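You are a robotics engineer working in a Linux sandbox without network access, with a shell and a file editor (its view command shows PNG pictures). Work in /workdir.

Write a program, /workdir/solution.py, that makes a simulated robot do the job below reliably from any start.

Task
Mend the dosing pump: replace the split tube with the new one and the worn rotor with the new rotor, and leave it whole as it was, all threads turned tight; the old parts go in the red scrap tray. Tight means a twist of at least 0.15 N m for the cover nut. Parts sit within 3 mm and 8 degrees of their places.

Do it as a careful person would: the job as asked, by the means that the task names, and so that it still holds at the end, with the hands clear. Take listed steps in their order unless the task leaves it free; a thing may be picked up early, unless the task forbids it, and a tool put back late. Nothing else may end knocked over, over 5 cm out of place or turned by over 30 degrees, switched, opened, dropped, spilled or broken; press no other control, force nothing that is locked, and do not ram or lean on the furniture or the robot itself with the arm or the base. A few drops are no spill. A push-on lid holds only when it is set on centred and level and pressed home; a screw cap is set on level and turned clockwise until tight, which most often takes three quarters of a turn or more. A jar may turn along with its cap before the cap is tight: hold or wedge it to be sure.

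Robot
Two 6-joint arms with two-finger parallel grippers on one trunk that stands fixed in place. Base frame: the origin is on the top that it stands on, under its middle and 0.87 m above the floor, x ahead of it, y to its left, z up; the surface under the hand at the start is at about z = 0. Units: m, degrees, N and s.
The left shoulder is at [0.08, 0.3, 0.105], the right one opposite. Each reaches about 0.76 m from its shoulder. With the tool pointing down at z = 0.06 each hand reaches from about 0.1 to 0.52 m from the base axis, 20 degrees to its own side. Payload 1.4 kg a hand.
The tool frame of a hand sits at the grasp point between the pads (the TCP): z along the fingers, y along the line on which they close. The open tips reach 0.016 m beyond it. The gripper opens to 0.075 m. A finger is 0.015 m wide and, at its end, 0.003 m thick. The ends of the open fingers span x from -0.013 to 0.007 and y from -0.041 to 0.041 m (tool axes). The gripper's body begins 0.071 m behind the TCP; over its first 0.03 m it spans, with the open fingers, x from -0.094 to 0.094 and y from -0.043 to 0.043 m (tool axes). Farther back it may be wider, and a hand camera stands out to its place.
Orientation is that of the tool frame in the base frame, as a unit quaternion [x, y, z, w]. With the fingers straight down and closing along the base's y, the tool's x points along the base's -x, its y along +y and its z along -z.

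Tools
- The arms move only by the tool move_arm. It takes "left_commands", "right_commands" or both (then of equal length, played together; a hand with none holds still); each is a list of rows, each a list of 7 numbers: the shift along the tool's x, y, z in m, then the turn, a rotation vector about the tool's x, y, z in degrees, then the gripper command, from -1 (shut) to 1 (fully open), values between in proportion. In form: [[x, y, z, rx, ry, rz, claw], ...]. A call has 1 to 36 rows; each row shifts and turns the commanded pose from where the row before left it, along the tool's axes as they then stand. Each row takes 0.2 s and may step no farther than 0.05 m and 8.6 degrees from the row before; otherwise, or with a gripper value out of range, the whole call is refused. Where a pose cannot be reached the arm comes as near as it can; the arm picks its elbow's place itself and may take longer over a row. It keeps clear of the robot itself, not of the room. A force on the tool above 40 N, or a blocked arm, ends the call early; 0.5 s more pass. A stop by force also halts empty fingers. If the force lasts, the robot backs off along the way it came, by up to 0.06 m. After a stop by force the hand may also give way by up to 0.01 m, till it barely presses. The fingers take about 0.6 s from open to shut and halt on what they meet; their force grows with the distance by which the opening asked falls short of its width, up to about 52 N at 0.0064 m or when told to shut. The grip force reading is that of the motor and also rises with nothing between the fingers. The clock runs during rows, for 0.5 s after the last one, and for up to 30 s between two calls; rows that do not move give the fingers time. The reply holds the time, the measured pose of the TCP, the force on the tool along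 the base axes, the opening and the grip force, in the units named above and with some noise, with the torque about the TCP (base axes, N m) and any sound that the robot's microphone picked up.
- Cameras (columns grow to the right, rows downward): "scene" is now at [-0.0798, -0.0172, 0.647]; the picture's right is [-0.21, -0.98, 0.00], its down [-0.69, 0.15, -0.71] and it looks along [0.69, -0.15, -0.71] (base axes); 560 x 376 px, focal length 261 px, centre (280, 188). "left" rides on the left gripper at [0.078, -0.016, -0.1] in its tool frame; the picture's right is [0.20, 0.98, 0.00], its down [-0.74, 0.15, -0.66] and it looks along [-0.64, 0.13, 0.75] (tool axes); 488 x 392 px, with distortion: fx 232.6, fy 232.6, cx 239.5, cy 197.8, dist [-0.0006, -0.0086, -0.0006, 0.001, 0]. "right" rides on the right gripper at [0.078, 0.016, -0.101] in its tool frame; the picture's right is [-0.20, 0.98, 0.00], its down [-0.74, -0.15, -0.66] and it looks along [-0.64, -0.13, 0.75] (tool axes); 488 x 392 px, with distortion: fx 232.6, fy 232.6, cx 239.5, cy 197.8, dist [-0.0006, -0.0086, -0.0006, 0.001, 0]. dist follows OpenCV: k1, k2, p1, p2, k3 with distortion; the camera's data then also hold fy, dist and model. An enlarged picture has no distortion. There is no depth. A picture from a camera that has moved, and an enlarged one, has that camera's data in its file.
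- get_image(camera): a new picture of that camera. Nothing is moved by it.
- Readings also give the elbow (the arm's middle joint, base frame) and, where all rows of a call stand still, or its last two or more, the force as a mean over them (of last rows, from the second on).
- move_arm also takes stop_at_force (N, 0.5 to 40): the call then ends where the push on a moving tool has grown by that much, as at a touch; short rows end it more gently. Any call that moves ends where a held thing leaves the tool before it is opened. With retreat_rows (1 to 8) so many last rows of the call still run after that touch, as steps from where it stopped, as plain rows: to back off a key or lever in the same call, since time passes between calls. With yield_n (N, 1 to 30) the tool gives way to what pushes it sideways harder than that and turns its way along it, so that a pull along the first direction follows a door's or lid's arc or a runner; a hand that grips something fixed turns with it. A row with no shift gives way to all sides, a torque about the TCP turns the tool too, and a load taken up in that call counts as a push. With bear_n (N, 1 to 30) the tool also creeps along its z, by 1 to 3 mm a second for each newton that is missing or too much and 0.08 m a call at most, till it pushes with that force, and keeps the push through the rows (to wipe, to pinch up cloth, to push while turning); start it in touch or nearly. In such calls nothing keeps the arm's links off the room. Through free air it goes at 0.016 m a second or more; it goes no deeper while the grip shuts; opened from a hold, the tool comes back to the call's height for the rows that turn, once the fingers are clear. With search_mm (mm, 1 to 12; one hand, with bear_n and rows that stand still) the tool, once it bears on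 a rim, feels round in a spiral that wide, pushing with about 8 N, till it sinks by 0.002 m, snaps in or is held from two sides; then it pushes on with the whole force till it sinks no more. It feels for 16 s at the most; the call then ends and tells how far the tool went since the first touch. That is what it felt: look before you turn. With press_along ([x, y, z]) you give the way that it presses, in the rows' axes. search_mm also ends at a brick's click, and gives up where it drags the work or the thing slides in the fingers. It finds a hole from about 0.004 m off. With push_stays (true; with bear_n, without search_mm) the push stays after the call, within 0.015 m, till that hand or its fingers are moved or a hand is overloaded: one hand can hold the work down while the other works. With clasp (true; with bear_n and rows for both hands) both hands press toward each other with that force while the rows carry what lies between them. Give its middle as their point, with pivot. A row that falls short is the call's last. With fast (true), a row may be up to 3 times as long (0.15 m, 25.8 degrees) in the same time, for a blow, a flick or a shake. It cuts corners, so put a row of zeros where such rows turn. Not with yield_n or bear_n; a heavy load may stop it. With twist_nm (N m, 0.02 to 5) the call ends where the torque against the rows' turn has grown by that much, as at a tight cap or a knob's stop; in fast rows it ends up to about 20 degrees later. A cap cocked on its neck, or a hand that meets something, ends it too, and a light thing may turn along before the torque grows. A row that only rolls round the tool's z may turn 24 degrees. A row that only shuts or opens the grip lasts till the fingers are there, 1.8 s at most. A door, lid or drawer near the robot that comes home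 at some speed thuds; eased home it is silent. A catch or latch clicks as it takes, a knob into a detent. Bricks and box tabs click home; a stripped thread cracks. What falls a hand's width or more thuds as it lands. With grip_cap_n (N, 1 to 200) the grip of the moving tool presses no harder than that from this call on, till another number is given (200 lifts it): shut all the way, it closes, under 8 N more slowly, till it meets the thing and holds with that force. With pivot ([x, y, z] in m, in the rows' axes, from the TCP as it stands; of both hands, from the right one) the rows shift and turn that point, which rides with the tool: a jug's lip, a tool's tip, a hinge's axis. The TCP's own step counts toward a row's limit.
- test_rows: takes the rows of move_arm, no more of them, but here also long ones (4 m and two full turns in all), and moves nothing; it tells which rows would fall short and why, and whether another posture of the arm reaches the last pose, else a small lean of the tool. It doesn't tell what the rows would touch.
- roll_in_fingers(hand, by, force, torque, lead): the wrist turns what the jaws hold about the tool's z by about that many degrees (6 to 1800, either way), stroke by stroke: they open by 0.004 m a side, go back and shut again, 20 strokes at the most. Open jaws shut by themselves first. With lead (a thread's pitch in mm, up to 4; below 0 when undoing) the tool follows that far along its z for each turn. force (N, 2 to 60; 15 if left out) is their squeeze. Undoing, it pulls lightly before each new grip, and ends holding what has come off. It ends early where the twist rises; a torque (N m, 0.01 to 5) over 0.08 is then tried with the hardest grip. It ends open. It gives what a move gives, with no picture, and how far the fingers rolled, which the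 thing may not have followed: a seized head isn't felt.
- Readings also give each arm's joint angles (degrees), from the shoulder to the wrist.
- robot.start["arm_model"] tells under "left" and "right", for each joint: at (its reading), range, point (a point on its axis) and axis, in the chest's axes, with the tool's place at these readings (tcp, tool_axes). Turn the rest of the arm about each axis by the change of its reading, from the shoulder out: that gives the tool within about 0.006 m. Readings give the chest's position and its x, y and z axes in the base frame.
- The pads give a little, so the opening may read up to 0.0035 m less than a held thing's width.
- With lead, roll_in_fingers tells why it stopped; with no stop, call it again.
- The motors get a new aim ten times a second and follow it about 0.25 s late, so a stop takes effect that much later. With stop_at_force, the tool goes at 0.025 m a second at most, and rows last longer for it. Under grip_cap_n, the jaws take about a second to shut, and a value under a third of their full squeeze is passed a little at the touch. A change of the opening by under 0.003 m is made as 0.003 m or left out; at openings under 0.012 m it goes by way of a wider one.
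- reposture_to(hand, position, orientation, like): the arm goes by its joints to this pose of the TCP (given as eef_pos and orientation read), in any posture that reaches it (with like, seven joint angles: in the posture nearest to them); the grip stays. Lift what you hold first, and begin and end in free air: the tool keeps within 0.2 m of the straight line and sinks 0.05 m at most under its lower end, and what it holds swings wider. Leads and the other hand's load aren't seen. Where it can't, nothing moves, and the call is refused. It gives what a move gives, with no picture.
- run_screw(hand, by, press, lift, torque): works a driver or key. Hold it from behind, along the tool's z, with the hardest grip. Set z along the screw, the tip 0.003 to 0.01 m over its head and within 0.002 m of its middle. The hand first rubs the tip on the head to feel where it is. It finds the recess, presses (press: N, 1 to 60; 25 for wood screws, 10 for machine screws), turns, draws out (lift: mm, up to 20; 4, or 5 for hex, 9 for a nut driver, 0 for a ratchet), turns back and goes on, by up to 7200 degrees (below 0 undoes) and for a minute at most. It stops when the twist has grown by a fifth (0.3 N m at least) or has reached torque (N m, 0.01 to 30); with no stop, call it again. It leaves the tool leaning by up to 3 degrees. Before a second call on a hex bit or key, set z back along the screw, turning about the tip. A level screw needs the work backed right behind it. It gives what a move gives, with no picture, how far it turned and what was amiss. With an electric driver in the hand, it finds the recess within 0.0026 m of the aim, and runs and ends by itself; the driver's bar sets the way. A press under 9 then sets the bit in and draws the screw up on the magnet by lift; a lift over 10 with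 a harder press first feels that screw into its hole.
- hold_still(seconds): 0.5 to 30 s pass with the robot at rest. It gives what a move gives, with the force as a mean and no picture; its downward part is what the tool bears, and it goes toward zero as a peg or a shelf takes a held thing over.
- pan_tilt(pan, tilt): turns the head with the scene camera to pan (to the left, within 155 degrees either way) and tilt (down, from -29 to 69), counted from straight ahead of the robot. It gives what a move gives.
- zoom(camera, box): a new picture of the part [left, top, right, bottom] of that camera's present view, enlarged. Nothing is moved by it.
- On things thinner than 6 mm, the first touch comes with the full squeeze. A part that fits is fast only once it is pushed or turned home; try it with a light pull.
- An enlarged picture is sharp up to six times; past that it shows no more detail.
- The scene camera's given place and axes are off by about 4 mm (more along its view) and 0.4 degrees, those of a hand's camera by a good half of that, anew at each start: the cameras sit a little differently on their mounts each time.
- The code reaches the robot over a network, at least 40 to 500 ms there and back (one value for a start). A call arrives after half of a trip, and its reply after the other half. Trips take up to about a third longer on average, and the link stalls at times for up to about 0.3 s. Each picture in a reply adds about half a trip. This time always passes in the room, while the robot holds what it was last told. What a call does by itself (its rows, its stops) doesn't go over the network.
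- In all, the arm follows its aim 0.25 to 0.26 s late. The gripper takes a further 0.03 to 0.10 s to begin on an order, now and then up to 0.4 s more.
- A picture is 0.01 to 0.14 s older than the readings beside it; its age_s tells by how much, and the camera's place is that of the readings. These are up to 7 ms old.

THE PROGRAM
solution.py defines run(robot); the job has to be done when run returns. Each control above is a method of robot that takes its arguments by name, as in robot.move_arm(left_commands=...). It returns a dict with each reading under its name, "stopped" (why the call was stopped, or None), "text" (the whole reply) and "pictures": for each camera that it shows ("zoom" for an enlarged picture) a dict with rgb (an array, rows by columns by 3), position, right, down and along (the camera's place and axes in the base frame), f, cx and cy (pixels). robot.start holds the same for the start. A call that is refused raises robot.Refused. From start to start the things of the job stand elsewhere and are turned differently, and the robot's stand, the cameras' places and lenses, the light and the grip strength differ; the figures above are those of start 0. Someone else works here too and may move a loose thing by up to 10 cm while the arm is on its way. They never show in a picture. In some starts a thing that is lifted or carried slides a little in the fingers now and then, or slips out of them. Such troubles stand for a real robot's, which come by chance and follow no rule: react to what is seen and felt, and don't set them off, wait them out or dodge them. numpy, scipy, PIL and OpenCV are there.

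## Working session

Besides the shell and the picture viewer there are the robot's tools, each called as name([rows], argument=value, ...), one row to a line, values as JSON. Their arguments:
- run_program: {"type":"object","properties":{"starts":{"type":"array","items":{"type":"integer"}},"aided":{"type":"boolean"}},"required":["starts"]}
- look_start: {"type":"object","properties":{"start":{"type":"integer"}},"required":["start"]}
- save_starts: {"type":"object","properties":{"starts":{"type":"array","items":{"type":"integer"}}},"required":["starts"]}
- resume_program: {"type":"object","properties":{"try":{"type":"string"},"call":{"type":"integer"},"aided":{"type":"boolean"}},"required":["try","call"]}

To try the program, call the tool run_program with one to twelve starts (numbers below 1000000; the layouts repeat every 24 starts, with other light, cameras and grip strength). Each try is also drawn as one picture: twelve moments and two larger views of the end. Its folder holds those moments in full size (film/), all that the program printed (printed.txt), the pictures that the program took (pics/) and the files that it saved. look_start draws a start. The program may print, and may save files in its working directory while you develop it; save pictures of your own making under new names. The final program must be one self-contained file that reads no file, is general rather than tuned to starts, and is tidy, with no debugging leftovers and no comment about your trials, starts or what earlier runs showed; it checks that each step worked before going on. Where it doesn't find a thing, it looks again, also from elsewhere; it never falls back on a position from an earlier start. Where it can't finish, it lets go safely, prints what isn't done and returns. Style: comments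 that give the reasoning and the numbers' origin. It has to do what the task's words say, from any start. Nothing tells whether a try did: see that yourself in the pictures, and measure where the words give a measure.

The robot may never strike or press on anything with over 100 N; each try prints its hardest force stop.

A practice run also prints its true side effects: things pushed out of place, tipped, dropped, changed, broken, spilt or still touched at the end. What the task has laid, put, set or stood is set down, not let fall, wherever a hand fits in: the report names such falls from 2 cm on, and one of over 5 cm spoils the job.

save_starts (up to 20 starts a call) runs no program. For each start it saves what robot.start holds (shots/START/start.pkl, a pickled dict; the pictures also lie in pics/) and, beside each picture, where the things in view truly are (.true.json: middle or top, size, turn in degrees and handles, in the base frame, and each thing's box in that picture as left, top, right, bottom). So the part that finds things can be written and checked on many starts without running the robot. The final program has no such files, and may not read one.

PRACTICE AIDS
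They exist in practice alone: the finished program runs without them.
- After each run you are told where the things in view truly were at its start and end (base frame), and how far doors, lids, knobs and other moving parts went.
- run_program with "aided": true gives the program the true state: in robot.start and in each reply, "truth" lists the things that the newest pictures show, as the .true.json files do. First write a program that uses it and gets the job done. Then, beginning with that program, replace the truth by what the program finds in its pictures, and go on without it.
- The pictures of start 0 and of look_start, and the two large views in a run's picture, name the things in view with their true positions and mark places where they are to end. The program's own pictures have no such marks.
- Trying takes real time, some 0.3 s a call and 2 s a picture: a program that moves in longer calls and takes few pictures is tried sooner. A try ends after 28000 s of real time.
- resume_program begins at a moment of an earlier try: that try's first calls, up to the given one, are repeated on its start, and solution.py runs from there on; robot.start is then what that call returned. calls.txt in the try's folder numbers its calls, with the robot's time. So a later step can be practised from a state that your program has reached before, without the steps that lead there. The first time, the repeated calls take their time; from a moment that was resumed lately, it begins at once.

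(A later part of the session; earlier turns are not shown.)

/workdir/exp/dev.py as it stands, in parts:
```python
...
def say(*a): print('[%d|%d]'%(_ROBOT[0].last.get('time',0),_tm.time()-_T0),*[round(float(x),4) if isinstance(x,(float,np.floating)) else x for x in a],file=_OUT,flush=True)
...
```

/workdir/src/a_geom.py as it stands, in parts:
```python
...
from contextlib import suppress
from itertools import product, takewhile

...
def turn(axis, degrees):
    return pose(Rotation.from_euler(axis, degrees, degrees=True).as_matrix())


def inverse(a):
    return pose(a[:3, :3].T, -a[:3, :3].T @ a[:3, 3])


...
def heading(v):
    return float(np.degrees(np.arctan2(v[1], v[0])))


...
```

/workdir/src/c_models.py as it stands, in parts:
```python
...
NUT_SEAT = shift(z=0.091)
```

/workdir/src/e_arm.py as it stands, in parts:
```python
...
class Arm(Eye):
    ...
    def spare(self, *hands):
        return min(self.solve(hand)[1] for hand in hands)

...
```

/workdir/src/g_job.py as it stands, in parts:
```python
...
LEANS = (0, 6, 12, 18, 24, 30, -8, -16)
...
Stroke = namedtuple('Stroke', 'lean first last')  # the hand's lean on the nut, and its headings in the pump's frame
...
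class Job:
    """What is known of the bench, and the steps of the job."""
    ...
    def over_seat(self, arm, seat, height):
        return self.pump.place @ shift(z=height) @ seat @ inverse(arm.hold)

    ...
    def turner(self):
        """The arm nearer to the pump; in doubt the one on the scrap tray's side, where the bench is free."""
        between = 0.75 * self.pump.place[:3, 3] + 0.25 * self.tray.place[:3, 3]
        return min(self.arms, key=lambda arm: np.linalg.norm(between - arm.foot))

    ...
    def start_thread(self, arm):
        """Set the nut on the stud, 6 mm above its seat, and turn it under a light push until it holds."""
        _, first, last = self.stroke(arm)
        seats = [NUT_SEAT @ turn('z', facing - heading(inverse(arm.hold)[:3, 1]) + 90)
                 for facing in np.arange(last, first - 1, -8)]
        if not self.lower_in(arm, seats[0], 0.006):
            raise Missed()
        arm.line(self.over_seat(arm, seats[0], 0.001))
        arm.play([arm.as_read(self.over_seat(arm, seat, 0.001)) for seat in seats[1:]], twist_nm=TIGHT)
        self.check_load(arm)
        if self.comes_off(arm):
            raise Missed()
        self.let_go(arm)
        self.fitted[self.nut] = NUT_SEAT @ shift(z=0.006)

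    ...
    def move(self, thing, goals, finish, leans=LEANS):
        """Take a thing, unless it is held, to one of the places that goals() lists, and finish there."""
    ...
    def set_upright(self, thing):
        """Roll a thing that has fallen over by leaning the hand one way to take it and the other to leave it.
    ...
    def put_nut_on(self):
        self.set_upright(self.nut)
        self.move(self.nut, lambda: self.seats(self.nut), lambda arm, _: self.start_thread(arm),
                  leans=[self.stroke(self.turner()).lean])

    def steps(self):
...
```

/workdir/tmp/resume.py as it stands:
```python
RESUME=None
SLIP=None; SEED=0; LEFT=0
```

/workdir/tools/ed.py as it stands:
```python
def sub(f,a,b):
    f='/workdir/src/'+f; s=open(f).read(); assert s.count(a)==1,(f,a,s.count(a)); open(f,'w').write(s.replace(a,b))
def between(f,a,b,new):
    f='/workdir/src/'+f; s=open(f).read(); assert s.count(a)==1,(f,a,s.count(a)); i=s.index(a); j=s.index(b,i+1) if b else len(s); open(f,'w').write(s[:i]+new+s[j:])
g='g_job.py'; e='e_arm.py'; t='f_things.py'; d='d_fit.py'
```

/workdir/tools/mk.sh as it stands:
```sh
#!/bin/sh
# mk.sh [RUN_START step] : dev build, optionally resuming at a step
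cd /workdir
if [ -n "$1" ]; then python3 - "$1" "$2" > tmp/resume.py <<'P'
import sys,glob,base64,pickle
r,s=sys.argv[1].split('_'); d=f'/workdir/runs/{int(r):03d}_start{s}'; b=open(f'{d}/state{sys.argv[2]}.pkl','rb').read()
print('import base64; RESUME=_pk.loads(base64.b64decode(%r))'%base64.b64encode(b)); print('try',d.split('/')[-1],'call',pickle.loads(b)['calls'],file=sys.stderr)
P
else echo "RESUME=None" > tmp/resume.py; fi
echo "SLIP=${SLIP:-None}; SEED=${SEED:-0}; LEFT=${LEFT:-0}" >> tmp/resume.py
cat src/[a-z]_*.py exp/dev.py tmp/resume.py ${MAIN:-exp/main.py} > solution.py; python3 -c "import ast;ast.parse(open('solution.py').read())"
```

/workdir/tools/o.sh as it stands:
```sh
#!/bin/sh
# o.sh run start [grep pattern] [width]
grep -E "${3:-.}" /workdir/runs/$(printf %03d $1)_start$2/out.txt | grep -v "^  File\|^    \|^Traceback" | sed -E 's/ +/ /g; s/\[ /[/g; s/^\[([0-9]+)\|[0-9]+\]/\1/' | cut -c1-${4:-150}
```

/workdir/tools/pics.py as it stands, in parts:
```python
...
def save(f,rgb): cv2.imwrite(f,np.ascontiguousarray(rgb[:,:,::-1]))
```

```bash
cd /workdir; python3 - <<'P'
from PIL import Image
d='runs/029_start23/pics/'
ids=['456','457','461','462','465','466','467']
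W=400
im=Image.new('RGB',(W*4,320*2))
for i,k in enumerate(ids):
    a=Image.open(d+k+'_zoom.png'); a.thumbnail((W,320)); im.paste(a,((i%4)*W,(i//4)*320))
im.save('tmp/m.png')
P
```

```text
(no output)
```

View /workdir/tmp/m.png

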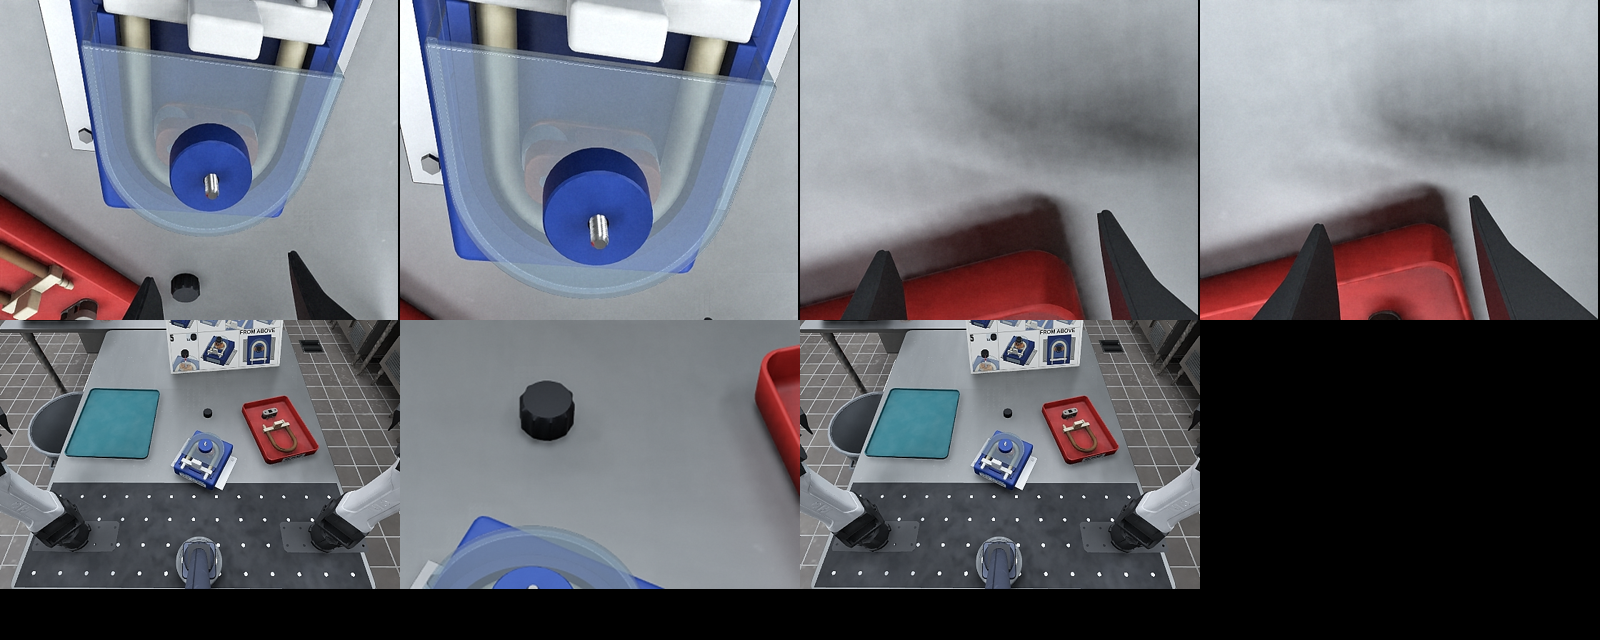

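```bash
cd /workdir; cp exp/main.py exp/main_narrow.py; cat >> exp/main_narrow.py <<'P'
_st=Job.start_thread
def _narrow(self,arm):
    full=Job.stroke
    def stroke(self,arm):
        s=full(self,arm); m=(s.first+s.last)/2; return Stroke(s.lean,m-12,m+12)
    Job.stroke=stroke
    try: return _st(self,arm)
    finally: Job.stroke=full
Job.start_thread=_narrow
_steps=Job.steps
P
MAIN=exp/main_narrow.py tools/mk.sh 30_23 8
```

```text
try 030_start23 call 421
```

resume_program(try="030_start23", call=421, aided=true)

```text
start 23: the program ran to its end; ended at 690 s after 131 calls; force stops 0; side effects: none; picture: runs/031_start23/film.png
truly, at the start (base frame, m): dosing pump middle [0.261, -0.013, 0.051], turned -117.0 degrees; new tube middle [0.463, 0.315, 0.021], turned 86.0 degrees; new rotor middle [0.421, 0.234, 0.016], turned -180.0 degrees; pump cover middle [0.271, -0.018, 0.069], turned -117.0 degrees; cover nut middle [0.267, -0.016, 0.1], turned -117.0 degrees; split tube middle [0.252, -0.008, 0.063], turned -117.0 degrees; worn rotor middle [0.267, -0.016, 0.058], turned -117.0 degrees; red scrap tray top [0.378, -0.242, 0.004], turned -75.0 degrees; spares tray middle [0.416, 0.272, 0.006], turned -92.0 degrees; scrap tray middle [0.378, -0.242, 0.016], turned -75.0 degrees; pump leaflet middle [0.758, -0.089, 0.133], turned -84.0 degrees
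truly, at the end (base frame, m): dosing pump middle [0.262, -0.013, 0.051], turned -117.0 degrees; new tube middle [0.253, -0.008, 0.063], turned -117.0 degrees; new rotor middle [0.266, -0.016, 0.058], turned 63.0 degrees; pump cover middle [0.271, -0.018, 0.069], turned -116.0 degrees; cover nut middle [0.267, -0.016, 0.1], turned 24.0 degrees; split tube middle [0.346, -0.251, 0.021], turned 108.0 degrees; worn rotor middle [0.438, -0.227, 0.016], turned 108.0 degrees; red scrap tray top [0.378, -0.242, 0.004], turned -75.0 degrees; spares tray middle [0.416, 0.272, 0.006], turned -92.0 degrees; scrap tray middle [0.378, -0.242, 0.016], turned -75.0 degrees
The pump is mended, and the old parts are in the scrap tray.
```

```bash
cd /workdir; tools/final.sh; tools/o.sh 31 23 "plan|STEP|stroke|MISSED|set |LOST|pull|PULL|sunk|tighten|cinch" 160
```

```text
1541 lines []
484 === STEP 8 put the nut on after call 421
484 plan cover nut right 36 4 4 0.029 [270. -15.1 92.8 0.1 -0.2 -96.6] True
528 sunk 0.006 2
531 pull 0.0003 0.028 ([0.267, -0.016, 0.106], 31.0, 0) ([0.262, -0.013, 0.051], -117.0, 0)
535 === STEP 9 tighten the nut after call 471
535 stroke 8 184.0
551 tighten 0 -0.0126 0.0286 ([0.267, -0.016, 0.106], 31.0, 0) ([0.262, -0.013, 0.051], -117.0, 0)
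561 tighten 1 -0.0376 0.0283 ([0.267, -0.016, 0.105], -153.0, 0) ([0.262, -0.013, 0.051], -117.0, 0)
571 tighten 2 0.0191 0.028 ([0.267, -0.016, 0.105], 21.0, 0) ([0.262, -0.013, 0.051], -117.0, 0)
583 tighten 3 -0.0718 0.028 ([0.267, -0.016, 0.104], -161.0, 0) ([0.262, -0.013, 0.051], -117.0, 0)
594 tighten 4 -0.0044 0.0283 ([0.267, -0.016, 0.104], 17.0, 0) ([0.262, -0.013, 0.051], -117.0, 0)
604 tighten 5 -0.0471 0.0283 ([0.267, -0.016, 0.103], -163.0, 0) ([0.262, -0.013, 0.051], -117.0, 0)
618 tighten 6 0.0033 0.028 ([0.267, -0.016, 0.103], 17.0, 0) ([0.262, -0.013, 0.051], -117.0, 0)
629 tighten 7 0.0092 0.0283 ([0.267, -0.016, 0.102], -164.0, 0) ([0.262, -0.013, 0.051], -117.0, 0)
639 tighten 8 -0.0462 0.0283 ([0.267, -0.016, 0.102], 16.0, 0) ([0.262, -0.013, 0.051], -117.0, 0)
650 tighten 9 -0.0898 0.0283 ([0.267, -0.016, 0.101], -163.0, 0) ([0.262, -0.013, 0.051], -117.0, 0)
660 tighten 10 -0.0562 0.0283 ([0.267, -0.016, 0.101], 17.0, 0) ([0.262, -0.013, 0.051], -117.0, 0)
672 tighten 11 -0.0657 0.0283 ([0.267, -0.016, 0.1], -163.0, 0) ([0.262, -0.013, 0.051], -117.0, 0)
678 cinch 0.3223 ([0.267, -0.016, 0.1], 36.0, 0) ([0.262, -0.013, 0.051], -117.0, 0)
679 cinch 0.1867 ([0.267, -0.016, 0.1], 34.0, 0) ([0.262, -0.013, 0.051], -117.0, 0)
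680 cinch 0.3029 ([0.267, -0.016, 0.1], 31.0, 0) ([0.262, -0.013, 0.051], -117.0, 0)
681 cinch 0.3378 ([0.267, -0.016, 0.1], 29.0, 0) ([0.262, -0.013, 0.051], -117.0, 0)
681 cinch 0.3446 ([0.267, -0.016, 0.1], 27.0, 0) ([0.262, -0.013, 0.051], -117.0, 0)
682 cinch 0.4556 ([0.267, -0.016, 0.1], 24.0, 0) ([0.262, -0.013, 0.051], -117.0, 0)
```

```bash
cd /workdir/tools; python3 - <<'P'
from ed import *
sub('a_geom.py','from itertools import product, takewhile','from itertools import groupby, product, takewhile')
sub(g,'''        """Set the nut on the stud, 6 mm above its seat, and turn it under a light push until it holds."""
        _, first, last = self.stroke(arm)
        seats = [NUT_SEAT @ turn('z', facing - heading(inverse(arm.hold)[:3, 1]) + 90)
                 for facing in np.arange(last, first - 1, -8)]
''','''        """Set the nut on the stud, 6 mm above its seat, and turn it under a light push until it holds.

        The turn is the longest that the wrist allows with this grasp, up to half a circle.
        """
        def within_reach(seat):
            return arm.spare(self.over_seat(arm, seat, 0.001), self.over_seat(arm, seat, 0.017)) > 3

        clockwise = [NUT_SEAT @ turn('z', -yaw) for yaw in range(0, 720, 8)]
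        seats = max((list(arc) for reached, arc in groupby(clockwise, within_reach) if reached), key=len)
        seats = seats[max(0, len(seats) - 23) // 2:][:23]
        say('first turn', 8 * len(seats))
''')
sub(g,'''        self.set_upright(self.nut)
        self.move(self.nut, lambda: self.seats(self.nut), lambda arm, _: self.start_thread(arm),
                  leans=[self.stroke(self.turner()).lean])
''','''        """The lean of the strokes suits the pump best; any other serves where the nut can't be taken so."""
        self.set_upright(self.nut)
        self.move(self.nut, lambda: self.seats(self.nut), lambda arm, _: self.start_thread(arm),
                  leans=(self.stroke(self.turner()).lean, *LEANS))
''')
P
cd /workdir; tools/mk.sh
```

```text
(no output)
```

run_program(starts=[36,37,38,39,40,41,42,43,44,45,46,47], aided=true)

```text
start 36: the program ran to its end; ended at 669 s after 541 calls; force stops 0; side effects: none; picture: runs/032_start36/film.png
truly, at the start (base frame, m): dosing pump middle [0.341, -0.055, 0.051], turned -113.0 degrees; new tube middle [0.325, 0.234, 0.021], turned -4.0 degrees; new rotor middle [0.23, 0.246, 0.016], turned 85.0 degrees; pump cover middle [0.35, -0.059, 0.069], turned -113.0 degrees; cover nut middle [0.346, -0.057, 0.1], turned -113.0 degrees; split tube middle [0.331, -0.051, 0.063], turned -113.0 degrees; worn rotor middle [0.346, -0.057, 0.058], turned -113.0 degrees; red scrap tray top [0.424, -0.285, 0.004], turned -72.0 degrees; scrap tray middle [0.424, -0.285, 0.016], turned -72.0 degrees; spares tray middle [0.349, 0.2, 0.006], turned -86.0 degrees; pump leaflet middle [0.701, -0.135, 0.133], turned -87.0 degrees
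truly, at the end (base frame, m): dosing pump middle [0.342, -0.056, 0.051], turned -112.0 degrees; new tube middle [0.332, -0.053, 0.063], turned -112.0 degrees; new rotor middle [0.347, -0.059, 0.058], turned -112.0 degrees; pump cover middle [0.351, -0.06, 0.069], turned -111.0 degrees; cover nut middle [0.347, -0.058, 0.1], turned 79.0 degrees; split tube middle [0.41, -0.292, 0.021], turned 26.0 degrees; worn rotor middle [0.483, -0.267, 0.016], turned 114.0 degrees; red scrap tray top [0.424, -0.285, 0.004], turned -72.0 degrees; scrap tray middle [0.424, -0.285, 0.016], turned -72.0 degrees; spares tray middle [0.349, 0.2, 0.006], turned -86.0 degrees
The pump is mended, and the old parts are in the scrap tray.

start 37: the program ran to its end; ended at 884 s after 674 calls; force stops 0; side effects: none; picture: runs/032_start37/film.png
truly, at the start (base frame, m): dosing pump middle [0.398, -0.053, 0.051], turned -94.0 degrees; new tube middle [0.389, 0.175, 0.021], turned 113.0 degrees; new rotor middle [0.386, 0.292, 0.016], turned 158.0 degrees; pump cover middle [0.409, -0.054, 0.069], turned -94.0 degrees; cover nut middle [0.404, -0.054, 0.1], turned -94.0 degrees; split tube middle [0.388, -0.053, 0.063], turned -94.0 degrees; worn rotor middle [0.404, -0.054, 0.058], turned -94.0 degrees; red scrap tray top [0.433, -0.286, 0.004], turned -93.0 degrees; scrap tray middle [0.433, -0.286, 0.016], turned -93.0 degrees; spares tray middle [0.344, 0.215, 0.006], turned -94.0 degrees; pump leaflet middle [0.696, -0.006, 0.133], turned -100.0 degrees
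truly, at the end (base frame, m): dosing pump middle [0.399, -0.053, 0.051], turned -94.0 degrees; new tube middle [0.389, -0.053, 0.063], turned -94.0 degrees; new rotor middle [0.405, -0.054, 0.058], turned -94.0 degrees; pump cover middle [0.409, -0.054, 0.069], turned -94.0 degrees; cover nut middle [0.405, -0.054, 0.1], turned -143.0 degrees; split tube middle [0.403, -0.286, 0.021], turned 113.0 degrees; worn rotor middle [0.498, -0.289, 0.016], turned 83.0 degrees; red scrap tray top [0.433, -0.286, 0.004], turned -93.0 degrees; scrap tray middle [0.433, -0.286, 0.016], turned -93.0 degrees; spares tray middle [0.344, 0.215, 0.006], turned -94.0 degrees
The pump is mended, and the old parts are in the scrap tray.

start 38: the program ran to its end; ended at 694 s after 524 calls; force stops 0; side effects: none; picture: runs/032_start38/film.png
truly, at the start (base frame, m): dosing pump middle [0.283, 0.02, 0.051], turned -85.0 degrees; new tube middle [0.457, 0.213, 0.021], turned -88.0 degrees; new rotor middle [0.306, 0.237, 0.016], turned 116.0 degrees; pump cover middle [0.293, 0.021, 0.069], turned -85.0 degrees; cover nut middle [0.289, 0.02, 0.1], turned -85.0 degrees; split tube middle [0.272, 0.019, 0.063], turned -85.0 degrees; worn rotor middle [0.289, 0.02, 0.058], turned -85.0 degrees; red scrap tray top [0.387, -0.277, 0.004], turned -94.0 degrees; scrap tray middle [0.387, -0.277, 0.016], turned -94.0 degrees; spares tray middle [0.423, 0.26, 0.006], turned -86.0 degrees; pump leaflet middle [0.74, -0.047, 0.133], turned -87.0 degrees
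truly, at the end (base frame, m): dosing pump middle [0.282, 0.021, 0.051], turned -86.0 degrees; new tube middle [0.272, 0.02, 0.063], turned -86.0 degrees; new rotor middle [0.288, 0.021, 0.058], turned 94.0 degrees; pump cover middle [0.292, 0.021, 0.069], turned -86.0 degrees; cover nut middle [0.288, 0.021, 0.1], turned -50.0 degrees; split tube middle [0.372, -0.276, 0.021], turned 2.0 degrees; worn rotor middle [0.448, -0.281, 0.016], turned 91.0 degrees; red scrap tray top [0.387, -0.277, 0.004], turned -94.0 degrees; scrap tray middle [0.387, -0.277, 0.016], turned -94.0 degrees; spares tray middle [0.423, 0.26, 0.006], turned -86.0 degrees
The pump is mended, and the old parts are in the scrap tray.

start 39: the program ran to its end; ended at 664 s after 513 calls; force stops 0; side effects: none; picture: runs/032_start39/film.png
truly, at the start (base frame, m): dosing pump middle [0.338, -0.042, 0.051], turned -86.0 degrees; new tube middle [0.417, 0.171, 0.021], turned -104.0 degrees; new rotor middle [0.304, 0.262, 0.016], turned -139.0 degrees; pump cover middle [0.348, -0.041, 0.069], turned -86.0 degrees; cover nut middle [0.344, -0.041, 0.1], turned -86.0 degrees; split tube middle [0.327, -0.042, 0.063], turned -86.0 degrees; worn rotor middle [0.344, -0.041, 0.058], turned -86.0 degrees; red scrap tray top [0.366, -0.257, 0.004], turned -93.0 degrees; scrap tray middle [0.366, -0.257, 0.016], turned -93.0 degrees; spares tray middle [0.413, 0.218, 0.006], turned -93.0 degrees; pump leaflet middle [0.73, -0.068, 0.133], turned -100.0 degrees
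truly, at the end (base frame, m): dosing pump middle [0.337, -0.041, 0.051], turned -87.0 degrees; new tube middle [0.327, -0.041, 0.063], turned -87.0 degrees; new rotor middle [0.343, -0.04, 0.058], turned 93.0 degrees; pump cover middle [0.347, -0.041, 0.069], turned -87.0 degrees; cover nut middle [0.343, -0.041, 0.1], turned -60.0 degrees; split tube middle [0.335, -0.256, 0.021], turned 91.0 degrees; worn rotor middle [0.433, -0.266, 0.016], turned 91.0 degrees; red scrap tray top [0.366, -0.257, 0.004], turned -93.0 degrees; scrap tray middle [0.366, -0.257, 0.016], turned -93.0 degrees; spares tray middle [0.413, 0.218, 0.006], turned -93.0 degrees
The pump is mended, and the old parts are in the scrap tray.

start 40: the program ran to its end; ended at 772 s after 580 calls; force stops 0; side effects: none; picture: runs/032_start40/film.png
truly, at the start (base frame, m): dosing pump middle [0.329, 0.01, 0.051], turned -113.0 degrees; new tube middle [0.403, 0.332, 0.021], turned 103.0 degrees; new rotor middle [0.287, 0.237, 0.016], turned 77.0 degrees; pump cover middle [0.338, 0.006, 0.069], turned -113.0 degrees; cover nut middle [0.334, 0.008, 0.1], turned -113.0 degrees; split tube middle [0.319, 0.014, 0.063], turned -113.0 degrees; worn rotor middle [0.334, 0.008, 0.058], turned -113.0 degrees; red scrap tray top [0.378, -0.255, 0.004], turned -95.0 degrees; spares tray middle [0.369, 0.273, 0.006], turned -88.0 degrees; scrap tray middle [0.378, -0.255, 0.016], turned -95.0 degrees; pump leaflet middle [0.751, 0.143, 0.133], turned -93.0 degrees
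truly, at the end (base frame, m): dosing pump middle [0.329, 0.01, 0.051], turned -113.0 degrees; new tube middle [0.32, 0.014, 0.063], turned -113.0 degrees; new rotor middle [0.334, 0.007, 0.058], turned -113.0 degrees; pump cover middle [0.339, 0.006, 0.069], turned -112.0 degrees; cover nut middle [0.334, 0.008, 0.1], turned 141.0 degrees; split tube middle [0.35, -0.253, 0.021], turned 92.0 degrees; worn rotor middle [0.441, -0.26, 0.016], turned 92.0 degrees; red scrap tray top [0.378, -0.255, 0.004], turned -95.0 degrees; spares tray middle [0.369, 0.273, 0.006], turned -88.0 degrees; scrap tray middle [0.378, -0.255, 0.016], turned -95.0 degrees
The pump is mended, and the old parts are in the scrap tray.

start 41: the program ran to its end; ended at 903 s after 569 calls; force stops 0; side effects: none; picture: runs/032_start41/film.png
truly, at the start (base frame, m): dosing pump middle [0.277, -0.007, 0.051], turned -108.0 degrees; new tube middle [0.389, 0.222, 0.021], turned -172.0 degrees; new rotor middle [0.296, 0.238, 0.016], turned 129.0 degrees; pump cover middle [0.287, -0.01, 0.069], turned -108.0 degrees; cover nut middle [0.282, -0.009, 0.1], turned -108.0 degrees; split tube middle [0.267, -0.004, 0.063], turned -108.0 degrees; worn rotor middle [0.282, -0.009, 0.058], turned -108.0 degrees; red scrap tray top [0.417, -0.249, 0.004], turned -81.0 degrees; spares tray middle [0.352, 0.27, 0.006], turned -92.0 degrees; scrap tray middle [0.417, -0.249, 0.016], turned -81.0 degrees; pump leaflet middle [0.759, 0.133, 0.133], turned -95.0 degrees
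truly, at the end (base frame, m): dosing pump middle [0.277, -0.007, 0.051], turned -108.0 degrees; new tube middle [0.267, -0.003, 0.063], turned -108.0 degrees; new rotor middle [0.282, -0.008, 0.058], turned 72.0 degrees; pump cover middle [0.287, -0.01, 0.069], turned -107.0 degrees; cover nut middle [0.282, -0.009, 0.1], turned 120.0 degrees; split tube middle [0.39, -0.259, 0.021], turned 110.0 degrees; worn rotor middle [0.479, -0.24, 0.016], turned 110.0 degrees; red scrap tray top [0.417, -0.249, 0.004], turned -81.0 degrees; spares tray middle [0.352, 0.27, 0.006], turned -92.0 degrees; scrap tray middle [0.417, -0.249, 0.016], turned -81.0 degrees
The pump is mended, and the old parts are in the scrap tray.

start 42: the program ran to its end; ended at 637 s after 469 calls; force stops 0; side effects: none; picture: runs/032_start42/film.png
truly, at the start (base frame, m): dosing pump middle [0.207, -0.069, 0.051], turned -134.0 degrees; new tube middle [0.389, 0.286, 0.021], turned 78.0 degrees; new rotor middle [0.439, 0.152, 0.016], turned -45.0 degrees; pump cover middle [0.215, -0.077, 0.069], turned -134.0 degrees; cover nut middle [0.211, -0.074, 0.1], turned -134.0 degrees; split tube middle [0.2, -0.062, 0.063], turned -134.0 degrees; worn rotor middle [0.211, -0.074, 0.058], turned -134.0 degrees; red scrap tray top [0.466, -0.182, 0.004], turned -78.0 degrees; spares tray middle [0.388, 0.205, 0.006], turned -93.0 degrees; scrap tray middle [0.466, -0.182, 0.016], turned -78.0 degrees; pump leaflet middle [0.734, -0.069, 0.133], turned -90.0 degrees
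truly, at the end (base frame, m): dosing pump middle [0.208, -0.069, 0.051], turned -133.0 degrees; new tube middle [0.201, -0.062, 0.063], turned -133.0 degrees; new rotor middle [0.213, -0.074, 0.058], turned -134.0 degrees; pump cover middle [0.216, -0.076, 0.069], turned -133.0 degrees; cover nut middle [0.212, -0.073, 0.1], turned -136.0 degrees; split tube middle [0.435, -0.19, 0.021], turned 88.0 degrees; worn rotor middle [0.524, -0.17, 0.016], turned 88.0 degrees; red scrap tray top [0.466, -0.182, 0.004], turned -78.0 degrees; spares tray middle [0.388, 0.205, 0.006], turned -93.0 degrees; scrap tray middle [0.466, -0.182, 0.016], turned -78.0 degrees
The pump is mended, and the old parts are in the scrap tray.

start 43: the program ran to its end; ended at 719 s after 552 calls; force stops 0; side effects: none; picture: runs/032_start43/film.png
truly, at the start (base frame, m): dosing pump middle [0.261, 0.004, 0.051], turned -77.0 degrees; new tube middle [0.465, 0.261, 0.021], turned 70.0 degrees; new rotor middle [0.361, 0.268, 0.016], turned -106.0 degrees; pump cover middle [0.272, 0.006, 0.069], turned -77.0 degrees; cover nut middle [0.267, 0.005, 0.1], turned -77.0 degrees; split tube middle [0.251, 0.002, 0.063], turned -77.0 degrees; worn rotor middle [0.267, 0.005, 0.058], turned -77.0 degrees; red scrap tray top [0.427, -0.225, 0.004], turned -89.0 degrees; spares tray middle [0.447, 0.266, 0.006], turned -86.0 degrees; scrap tray middle [0.427, -0.225, 0.016], turned -89.0 degrees; pump leaflet middle [0.74, 0.131, 0.133], turned -90.0 degrees
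truly, at the end (base frame, m): dosing pump middle [0.262, 0.004, 0.051], turned -76.0 degrees; new tube middle [0.252, 0.002, 0.063], turned -76.0 degrees; new rotor middle [0.268, 0.005, 0.058], turned 104.0 degrees; pump cover middle [0.272, 0.007, 0.069], turned -76.0 degrees; cover nut middle [0.267, 0.005, 0.1], turned -92.0 degrees; split tube middle [0.394, -0.232, 0.021], turned 104.0 degrees; worn rotor middle [0.48, -0.23, 0.016], turned 104.0 degrees; red scrap tray top [0.427, -0.225, 0.004], turned -89.0 degrees; scrap tray middle [0.427, -0.225, 0.016], turned -89.0 degrees; spares tray middle [0.446, 0.266, 0.006], turned -86.0 degrees
The pump is mended, and the old parts are in the scrap tray.

start 44: the program ran to its end; ended at 772 s after 627 calls; force stops 0; side effects: none; picture: runs/032_start44/film.png
truly, at the start (base frame, m): dosing pump middle [0.412, -0.061, 0.051], turned -96.0 degrees; new tube middle [0.343, 0.244, 0.021], turned 3.0 degrees; new rotor middle [0.261, 0.202, 0.016], turned -136.0 degrees; pump cover middle [0.423, -0.063, 0.069], turned -96.0 degrees; cover nut middle [0.418, -0.062, 0.1], turned -96.0 degrees; split tube middle [0.402, -0.06, 0.063], turned -96.0 degrees; worn rotor middle [0.418, -0.062, 0.058], turned -96.0 degrees; red scrap tray top [0.355, -0.26, 0.004], turned -83.0 degrees; scrap tray middle [0.355, -0.26, 0.016], turned -83.0 degrees; spares tray middle [0.361, 0.206, 0.006], turned -85.0 degrees; pump leaflet middle [0.69, 0.052, 0.133], turned -99.0 degrees
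truly, at the end (base frame, m): dosing pump middle [0.413, -0.061, 0.051], turned -96.0 degrees; new tube middle [0.402, -0.061, 0.063], turned -96.0 degrees; new rotor middle [0.419, -0.062, 0.058], turned -96.0 degrees; pump cover middle [0.424, -0.062, 0.069], turned -96.0 degrees; cover nut middle [0.419, -0.062, 0.1], turned 159.0 degrees; split tube middle [0.325, -0.265, 0.021], turned 92.0 degrees; worn rotor middle [0.416, -0.25, 0.016], turned 92.0 degrees; red scrap tray top [0.355, -0.26, 0.004], turned -83.0 degrees; scrap tray middle [0.355, -0.26, 0.016], turned -83.0 degrees; spares tray middle [0.361, 0.206, 0.006], turned -85.0 degrees
The pump is mended, and the old parts are in the scrap tray.

start 45: the program ran to its end; ended at 653 s after 547 calls; force stops 0; side effects: none; picture: runs/032_start45/film.png
truly, at the start (base frame, m): dosing pump middle [0.304, -0.005, 0.051], turned -104.0 degrees; new tube middle [0.461, 0.247, 0.021], turned -3.0 degrees; new rotor middle [0.343, 0.225, 0.016], turned -161.0 degrees; pump cover middle [0.314, -0.007, 0.069], turned -104.0 degrees; cover nut middle [0.309, -0.006, 0.1], turned -104.0 degrees; split tube middle [0.294, -0.002, 0.063], turned -104.0 degrees; worn rotor middle [0.309, -0.006, 0.058], turned -104.0 degrees; red scrap tray top [0.431, -0.245, 0.004], turned -96.0 degrees; spares tray middle [0.419, 0.267, 0.006], turned -89.0 degrees; scrap tray middle [0.431, -0.245, 0.016], turned -96.0 degrees; pump leaflet middle [0.761, 0.107, 0.133], turned -75.0 degrees
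truly, at the end (base frame, m): dosing pump middle [0.304, -0.005, 0.051], turned -104.0 degrees; new tube middle [0.294, -0.002, 0.063], turned -104.0 degrees; new rotor middle [0.31, -0.007, 0.058], turned 76.0 degrees; pump cover middle [0.313, -0.008, 0.069], turned -105.0 degrees; cover nut middle [0.309, -0.006, 0.1], turned 23.0 degrees; split tube middle [0.417, -0.247, 0.021], turned -20.0 degrees; worn rotor middle [0.489, -0.25, 0.016], turned -110.0 degrees; red scrap tray top [0.431, -0.245, 0.004], turned -96.0 degrees; spares tray middle [0.419, 0.267, 0.006], turned -89.0 degrees; scrap tray middle [0.431, -0.245, 0.016], turned -96.0 degrees
The pump is mended, and the old parts are in the scrap tray.

start 46: the program ran to its end; ended at 697 s after 561 calls; force stops 0; side effects: none; picture: runs/032_start46/film.png
truly, at the start (base frame, m): dosing pump middle [0.303, -0.005, 0.051], turned -122.0 degrees; new tube middle [0.485, 0.319, 0.021], turned -123.0 degrees; new rotor middle [0.335, 0.308, 0.016], turned -95.0 degrees; pump cover middle [0.312, -0.01, 0.069], turned -122.0 degrees; cover nut middle [0.309, -0.008, 0.1], turned -122.0 degrees; split tube middle [0.295, 0.001, 0.063], turned -122.0 degrees; worn rotor middle [0.309, -0.008, 0.058], turned -122.0 degrees; red scrap tray top [0.367, -0.239, 0.004], turned -84.0 degrees; spares tray middle [0.454, 0.265, 0.006], turned -90.0 degrees; scrap tray middle [0.367, -0.239, 0.016], turned -84.0 degrees; pump leaflet middle [0.721, 0.128, 0.133], turned -93.0 degrees
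truly, at the end (base frame, m): dosing pump middle [0.304, -0.005, 0.051], turned -122.0 degrees; new tube middle [0.295, 0.001, 0.063], turned -122.0 degrees; new rotor middle [0.309, -0.007, 0.058], turned -122.0 degrees; pump cover middle [0.313, -0.011, 0.069], turned -122.0 degrees; cover nut middle [0.309, -0.008, 0.1], turned -142.0 degrees; split tube middle [0.337, -0.244, 0.021], turned 94.0 degrees; worn rotor middle [0.428, -0.236, 0.016], turned 94.0 degrees; red scrap tray top [0.367, -0.239, 0.004], turned -84.0 degrees; scrap tray middle [0.367, -0.239, 0.016], turned -84.0 degrees; spares tray middle [0.454, 0.265, 0.006], turned -90.0 degrees
The pump is mended, and the old parts are in the scrap tray.

start 47: the program ran to its end; ended at 779 s after 562 calls; force stops 0; side effects: none; picture: runs/032_start47/film.png
truly, at the start (base frame, m): dosing pump middle [0.261, -0.013, 0.051], turned -117.0 degrees; new tube middle [0.463, 0.315, 0.021], turned 86.0 degrees; new rotor middle [0.421, 0.234, 0.016], turned -180.0 degrees; pump cover middle [0.271, -0.018, 0.069], turned -117.0 degrees; cover nut middle [0.267, -0.016, 0.1], turned -117.0 degrees; split tube middle [0.252, -0.008, 0.063], turned -117.0 degrees; worn rotor middle [0.267, -0.016, 0.058], turned -117.0 degrees; red scrap tray top [0.378, -0.242, 0.004], turned -75.0 degrees; spares tray middle [0.416, 0.272, 0.006], turned -92.0 degrees; scrap tray middle [0.378, -0.242, 0.016], turned -75.0 degrees; pump leaflet middle [0.758, -0.089, 0.133], turned -84.0 degrees
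truly, at the end (base frame, m): dosing pump middle [0.262, -0.013, 0.051], turned -117.0 degrees; new tube middle [0.253, -0.008, 0.063], turned -116.0 degrees; new rotor middle [0.267, -0.016, 0.058], turned 63.0 degrees; pump cover middle [0.271, -0.018, 0.069], turned -116.0 degrees; cover nut middle [0.267, -0.016, 0.1], turned 77.0 degrees; split tube middle [0.349, -0.253, 0.021], turned 108.0 degrees; worn rotor middle [0.436, -0.227, 0.016], turned 107.0 degrees; red scrap tray top [0.378, -0.242, 0.004], turned -75.0 degrees; spares tray middle [0.416, 0.272, 0.006], turned -92.0 degrees; scrap tray middle [0.378, -0.242, 0.016], turned -75.0 degrees
The pump is mended, and the old parts are in the scrap tray.
```

```bash
cd /workdir; tools/final.sh; nproc; python3 tools/sum.py 32 | cut -c1-170; grep -h "first turn" runs/032*/out.txt | awk '{printf $NF" "}'; echo; for r in 022 023 024 025 026 027; do ls -d runs/${r}_* | sed 's/.*start//' | tr '\n' ' '; echo " <- $r"; done
```

```text
1548 lines []
2
36 | catches rotor>0:4 cover>0:4 | low  | stops 1 cinch 6 0.53
37 | catches  | low  | stops 1 cinch 3 0.45
      via tube
      via rotor
      via rotor
38 | catches cover>0:19 | low  | stops 1 cinch 5 0.47
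      391 seated new rotor -1.7 -1. -1.9 -2.6 2.1 -0.4
39 | catches  | low  | stops 1 cinch 5 0.50
40 | catches  | low  | stops 2 cinch 8 0.54
41 | catches tube>0:4 nut>6:12 | low  | stops 2 cinch 9 0.49
42 | catches  | low  | stops 1 cinch 6 0.58
43 | catches  | low {'sight cover nut': 0.21} | stops 1 cinch 7 0.53
      510 MISSED cover nut sight < reach_round < move ([0.234, -0.116, 0.009], 96.0, 0)
      575 call 478 move_arm right hand out of reach, approached as far as the arm can: row 1 (row 1: joint 4 at its end 
      576 call 479 move_arm right hand out of reach, approached as far as the arm can: row 1 (row 1: joint 4 at its end 
      576 MISSED None reach_round < reach_nut None
      582 call 485 move_arm right hand out of reach, approached as far as the arm can: row 1 (row 1: joint 4 at its end 
44 | catches rotor>0:5 | low  | stops 1 cinch 6 0.53
      366 MISSED None reach_round < move < put_in None
      582 call 499 move_arm right hand out of reach, approached as far as the arm can: row 1 (row 1: joint 4 at its end 
      586 call 505 move_arm right hand out of reach, approached as far as the arm can: row 1 (row 1: joint 4 at its end 
      606 call 527 move_arm right hand out of reach, approached as far as the arm can: row 3 (row 3: joint 4 at its end 
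45 | catches  | low  | stops 1 cinch 6 0.66
      142 call 107 move_arm STOP stopped in row 1 (right hand): the held thing left the tool; the commanded pose is now 
      144 LOST cover nut ([0.249, -0.154, 0.009], -96.0, 0)
      144 MISSED cover nut check_load < set_down < move < lay_by < take_off ([0.249, -0.154, 0.009], -96.0, 0)
46 | catches  | low  | stops 1 cinch 8 0.48
      317 MISSED None reach_round < move < put_in None
47 | catches cover>0:8 | low {'sight pump cover': 0.33} | stops 1 cinch 10 0.58
      205 call 146 move_arm STOP stopped in row 11 (right hand): the held thing left the tool; the commanded pose is now
      205 LOST pump cover ([0.269, -0.015, 0.095], -112.0, 18)
      205 MISSED pump cover check_load < take < move < lay_by < take_off ([0.269, -0.015, 0.095], -112.0, 18)
      498 MISSED pump cover sight < reach_round < move < put_in ([0.497, -0.032, 0.023], -119.0, 0)
184 184 184 184 184 184 184 184 176 184 184 184 
34  <- 022
72 73 74 75 76 77 78 79 80 81 82 83  <- 023
100 103 106 73 74 77 96 99  <- 024
122  <- 025
101 102 103 104 105 106 107 73 96 97 98 99  <- 026
121 125 129 130  <- 027
```

```bash
cd /workdir; tools/o.sh 32 43 . 230 | awk '$1>=562 && $1<=592' | grep -v "^[0-9]* #"; echo; tools/o.sh 32 44 . 230 | awk '($1>=350 && $1<=372)||($1>=575&&$1<=610)' | grep -v "^[0-9]* #" | grep -v " sink"; echo;  tools/o.sh 32 46 . 200 | awk '$1>=300 && $1<=325' | grep -v "^[0-9]* #"
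```

```text
566 pull 0.0008 0.0279 ([0.268, 0.006, 0.106], 120.0, 1) ([0.262, 0.004, 0.052], -76.0, 1)
570 === STEP 9 tighten the nut after call 475
570 stroke 0 216.0
575 call 478 move_arm right hand out of reach, approached as far as the arm can: row 1 (row 1: joint 4 at its end (1 is at the shoulder); short by 0.006 m and 2.0 degrees)
576 call 479 move_arm right hand out of reach, approached as far as the arm can: row 1 (row 1: joint 4 at its end (1 is at the shoulder); short by 0.006 m and 2.0 degrees)
576 MISSED None reach_round < reach_nut None
576 stroke 0 216.0
582 call 485 move_arm right hand out of reach, approached as far as the arm can: row 1 (row 1: joint 4 at its end (1 is at the shoulder); short by 0.004 m and 1.0 degrees)
582 pump 0.7952 [2.7 -1.8 -3.9 -0.3 -0. 0.2]
586 pump 0.7699 [-1.1 2.2 -0.1 0.6 0.1 -0. ]
590 pump 0.7685 [-0.7 -0.8 -0.3 -0.2 0.1 0.1]

360 pump 0.8103 [-9.9 11.4 -0.8 -1.5 1.4 0.4]
366 sight new tube 0.7542 [50.9 24. 3.8 0.8 -0.3 9.4]
366 MISSED None reach_round < move < put_in None
370 plan new tube left 0 24 24 0.011 [407.1 -60.8 46.2 0.3 0.2 -95.2] True
578 pump 0.7657 [7.3 -1.2 -0.2 -0.9 -1. -0.3]
578 load cover nut 0.9445 [-0.4 -0.4 -0.9 -0.2 -0.3 0. ]
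578 line up 0.017 [5.1 -1.2 16.3 -1.5 -1.2 0.4]
582 call 499 move_arm right hand out of reach, approached as far as the arm can: row 1 (row 1: joint 4 at its end (1 is at the shoulder); short by 0.006 m and 1.0 degrees)
582 pump 0.7635 [1.9 -0.9 -0.8 0.2 -0.9 -0.4]
582 load cover nut 0.9189 [0. 0. -0. 0. -0.1 0. ]
582 line up 0.017 [-1.9 -0.4 14.4 -0.1 -0.7 -0.1]
586 call 505 move_arm right hand out of reach, approached as far as the arm can: row 1 (row 1: joint 4 at its end (1 is at the shoulder); short by 0.005 m and 1.0 degrees)
586 pump 0.7555 [-1.1 -1.7 0.2 -0.5 0.9 0.4]
586 load cover nut 0.9377 [0. 0. 0. 0. -0. 0.]
586 line up 0.017 [-0.2 1.1 15. -0.3 0.9 -0.2]
589 pump 0.7693 [1. 1. 0. 0.2 -0.5 -0.1]
589 load cover nut 0.9263 [-0. -0. 0. -0. 0. 0.]
589 line up 0.017 [0.7 1.4 15.8 -0.1 -0.7 0.3]
596 sunk 0.006 0
602 pull 0.0019 0.0283 ([0.419, -0.062, 0.106], 20.0, 0) ([0.413, -0.061, 0.051], -96.0, 0)
606 call 527 move_arm right hand out of reach, approached as far as the arm can: row 3 (row 3: joint 4 at its end (1 is at the shoulder); short by 0.01 m and 0.0 degrees)
606 === STEP 9 tighten the nut after call 527
606 stroke 16 152.0

310 pump 0.8765 [13.7 10.6 6.5 3.3 -1.4 -3.9]
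317 sight new tube 0.9911 [22.8 -52.1 -2.3 -0.9 -0.2 -12.3]
317 MISSED None reach_round < move < put_in None
320 plan new tube left -180 1 0 0.011 [307.7 -7.5 45.4 -0.1 -0. -122.1] True
323 sight new tube 0.986 [-1.4 -1.5 -1.6 -0.2 -0.1 0. ]
```

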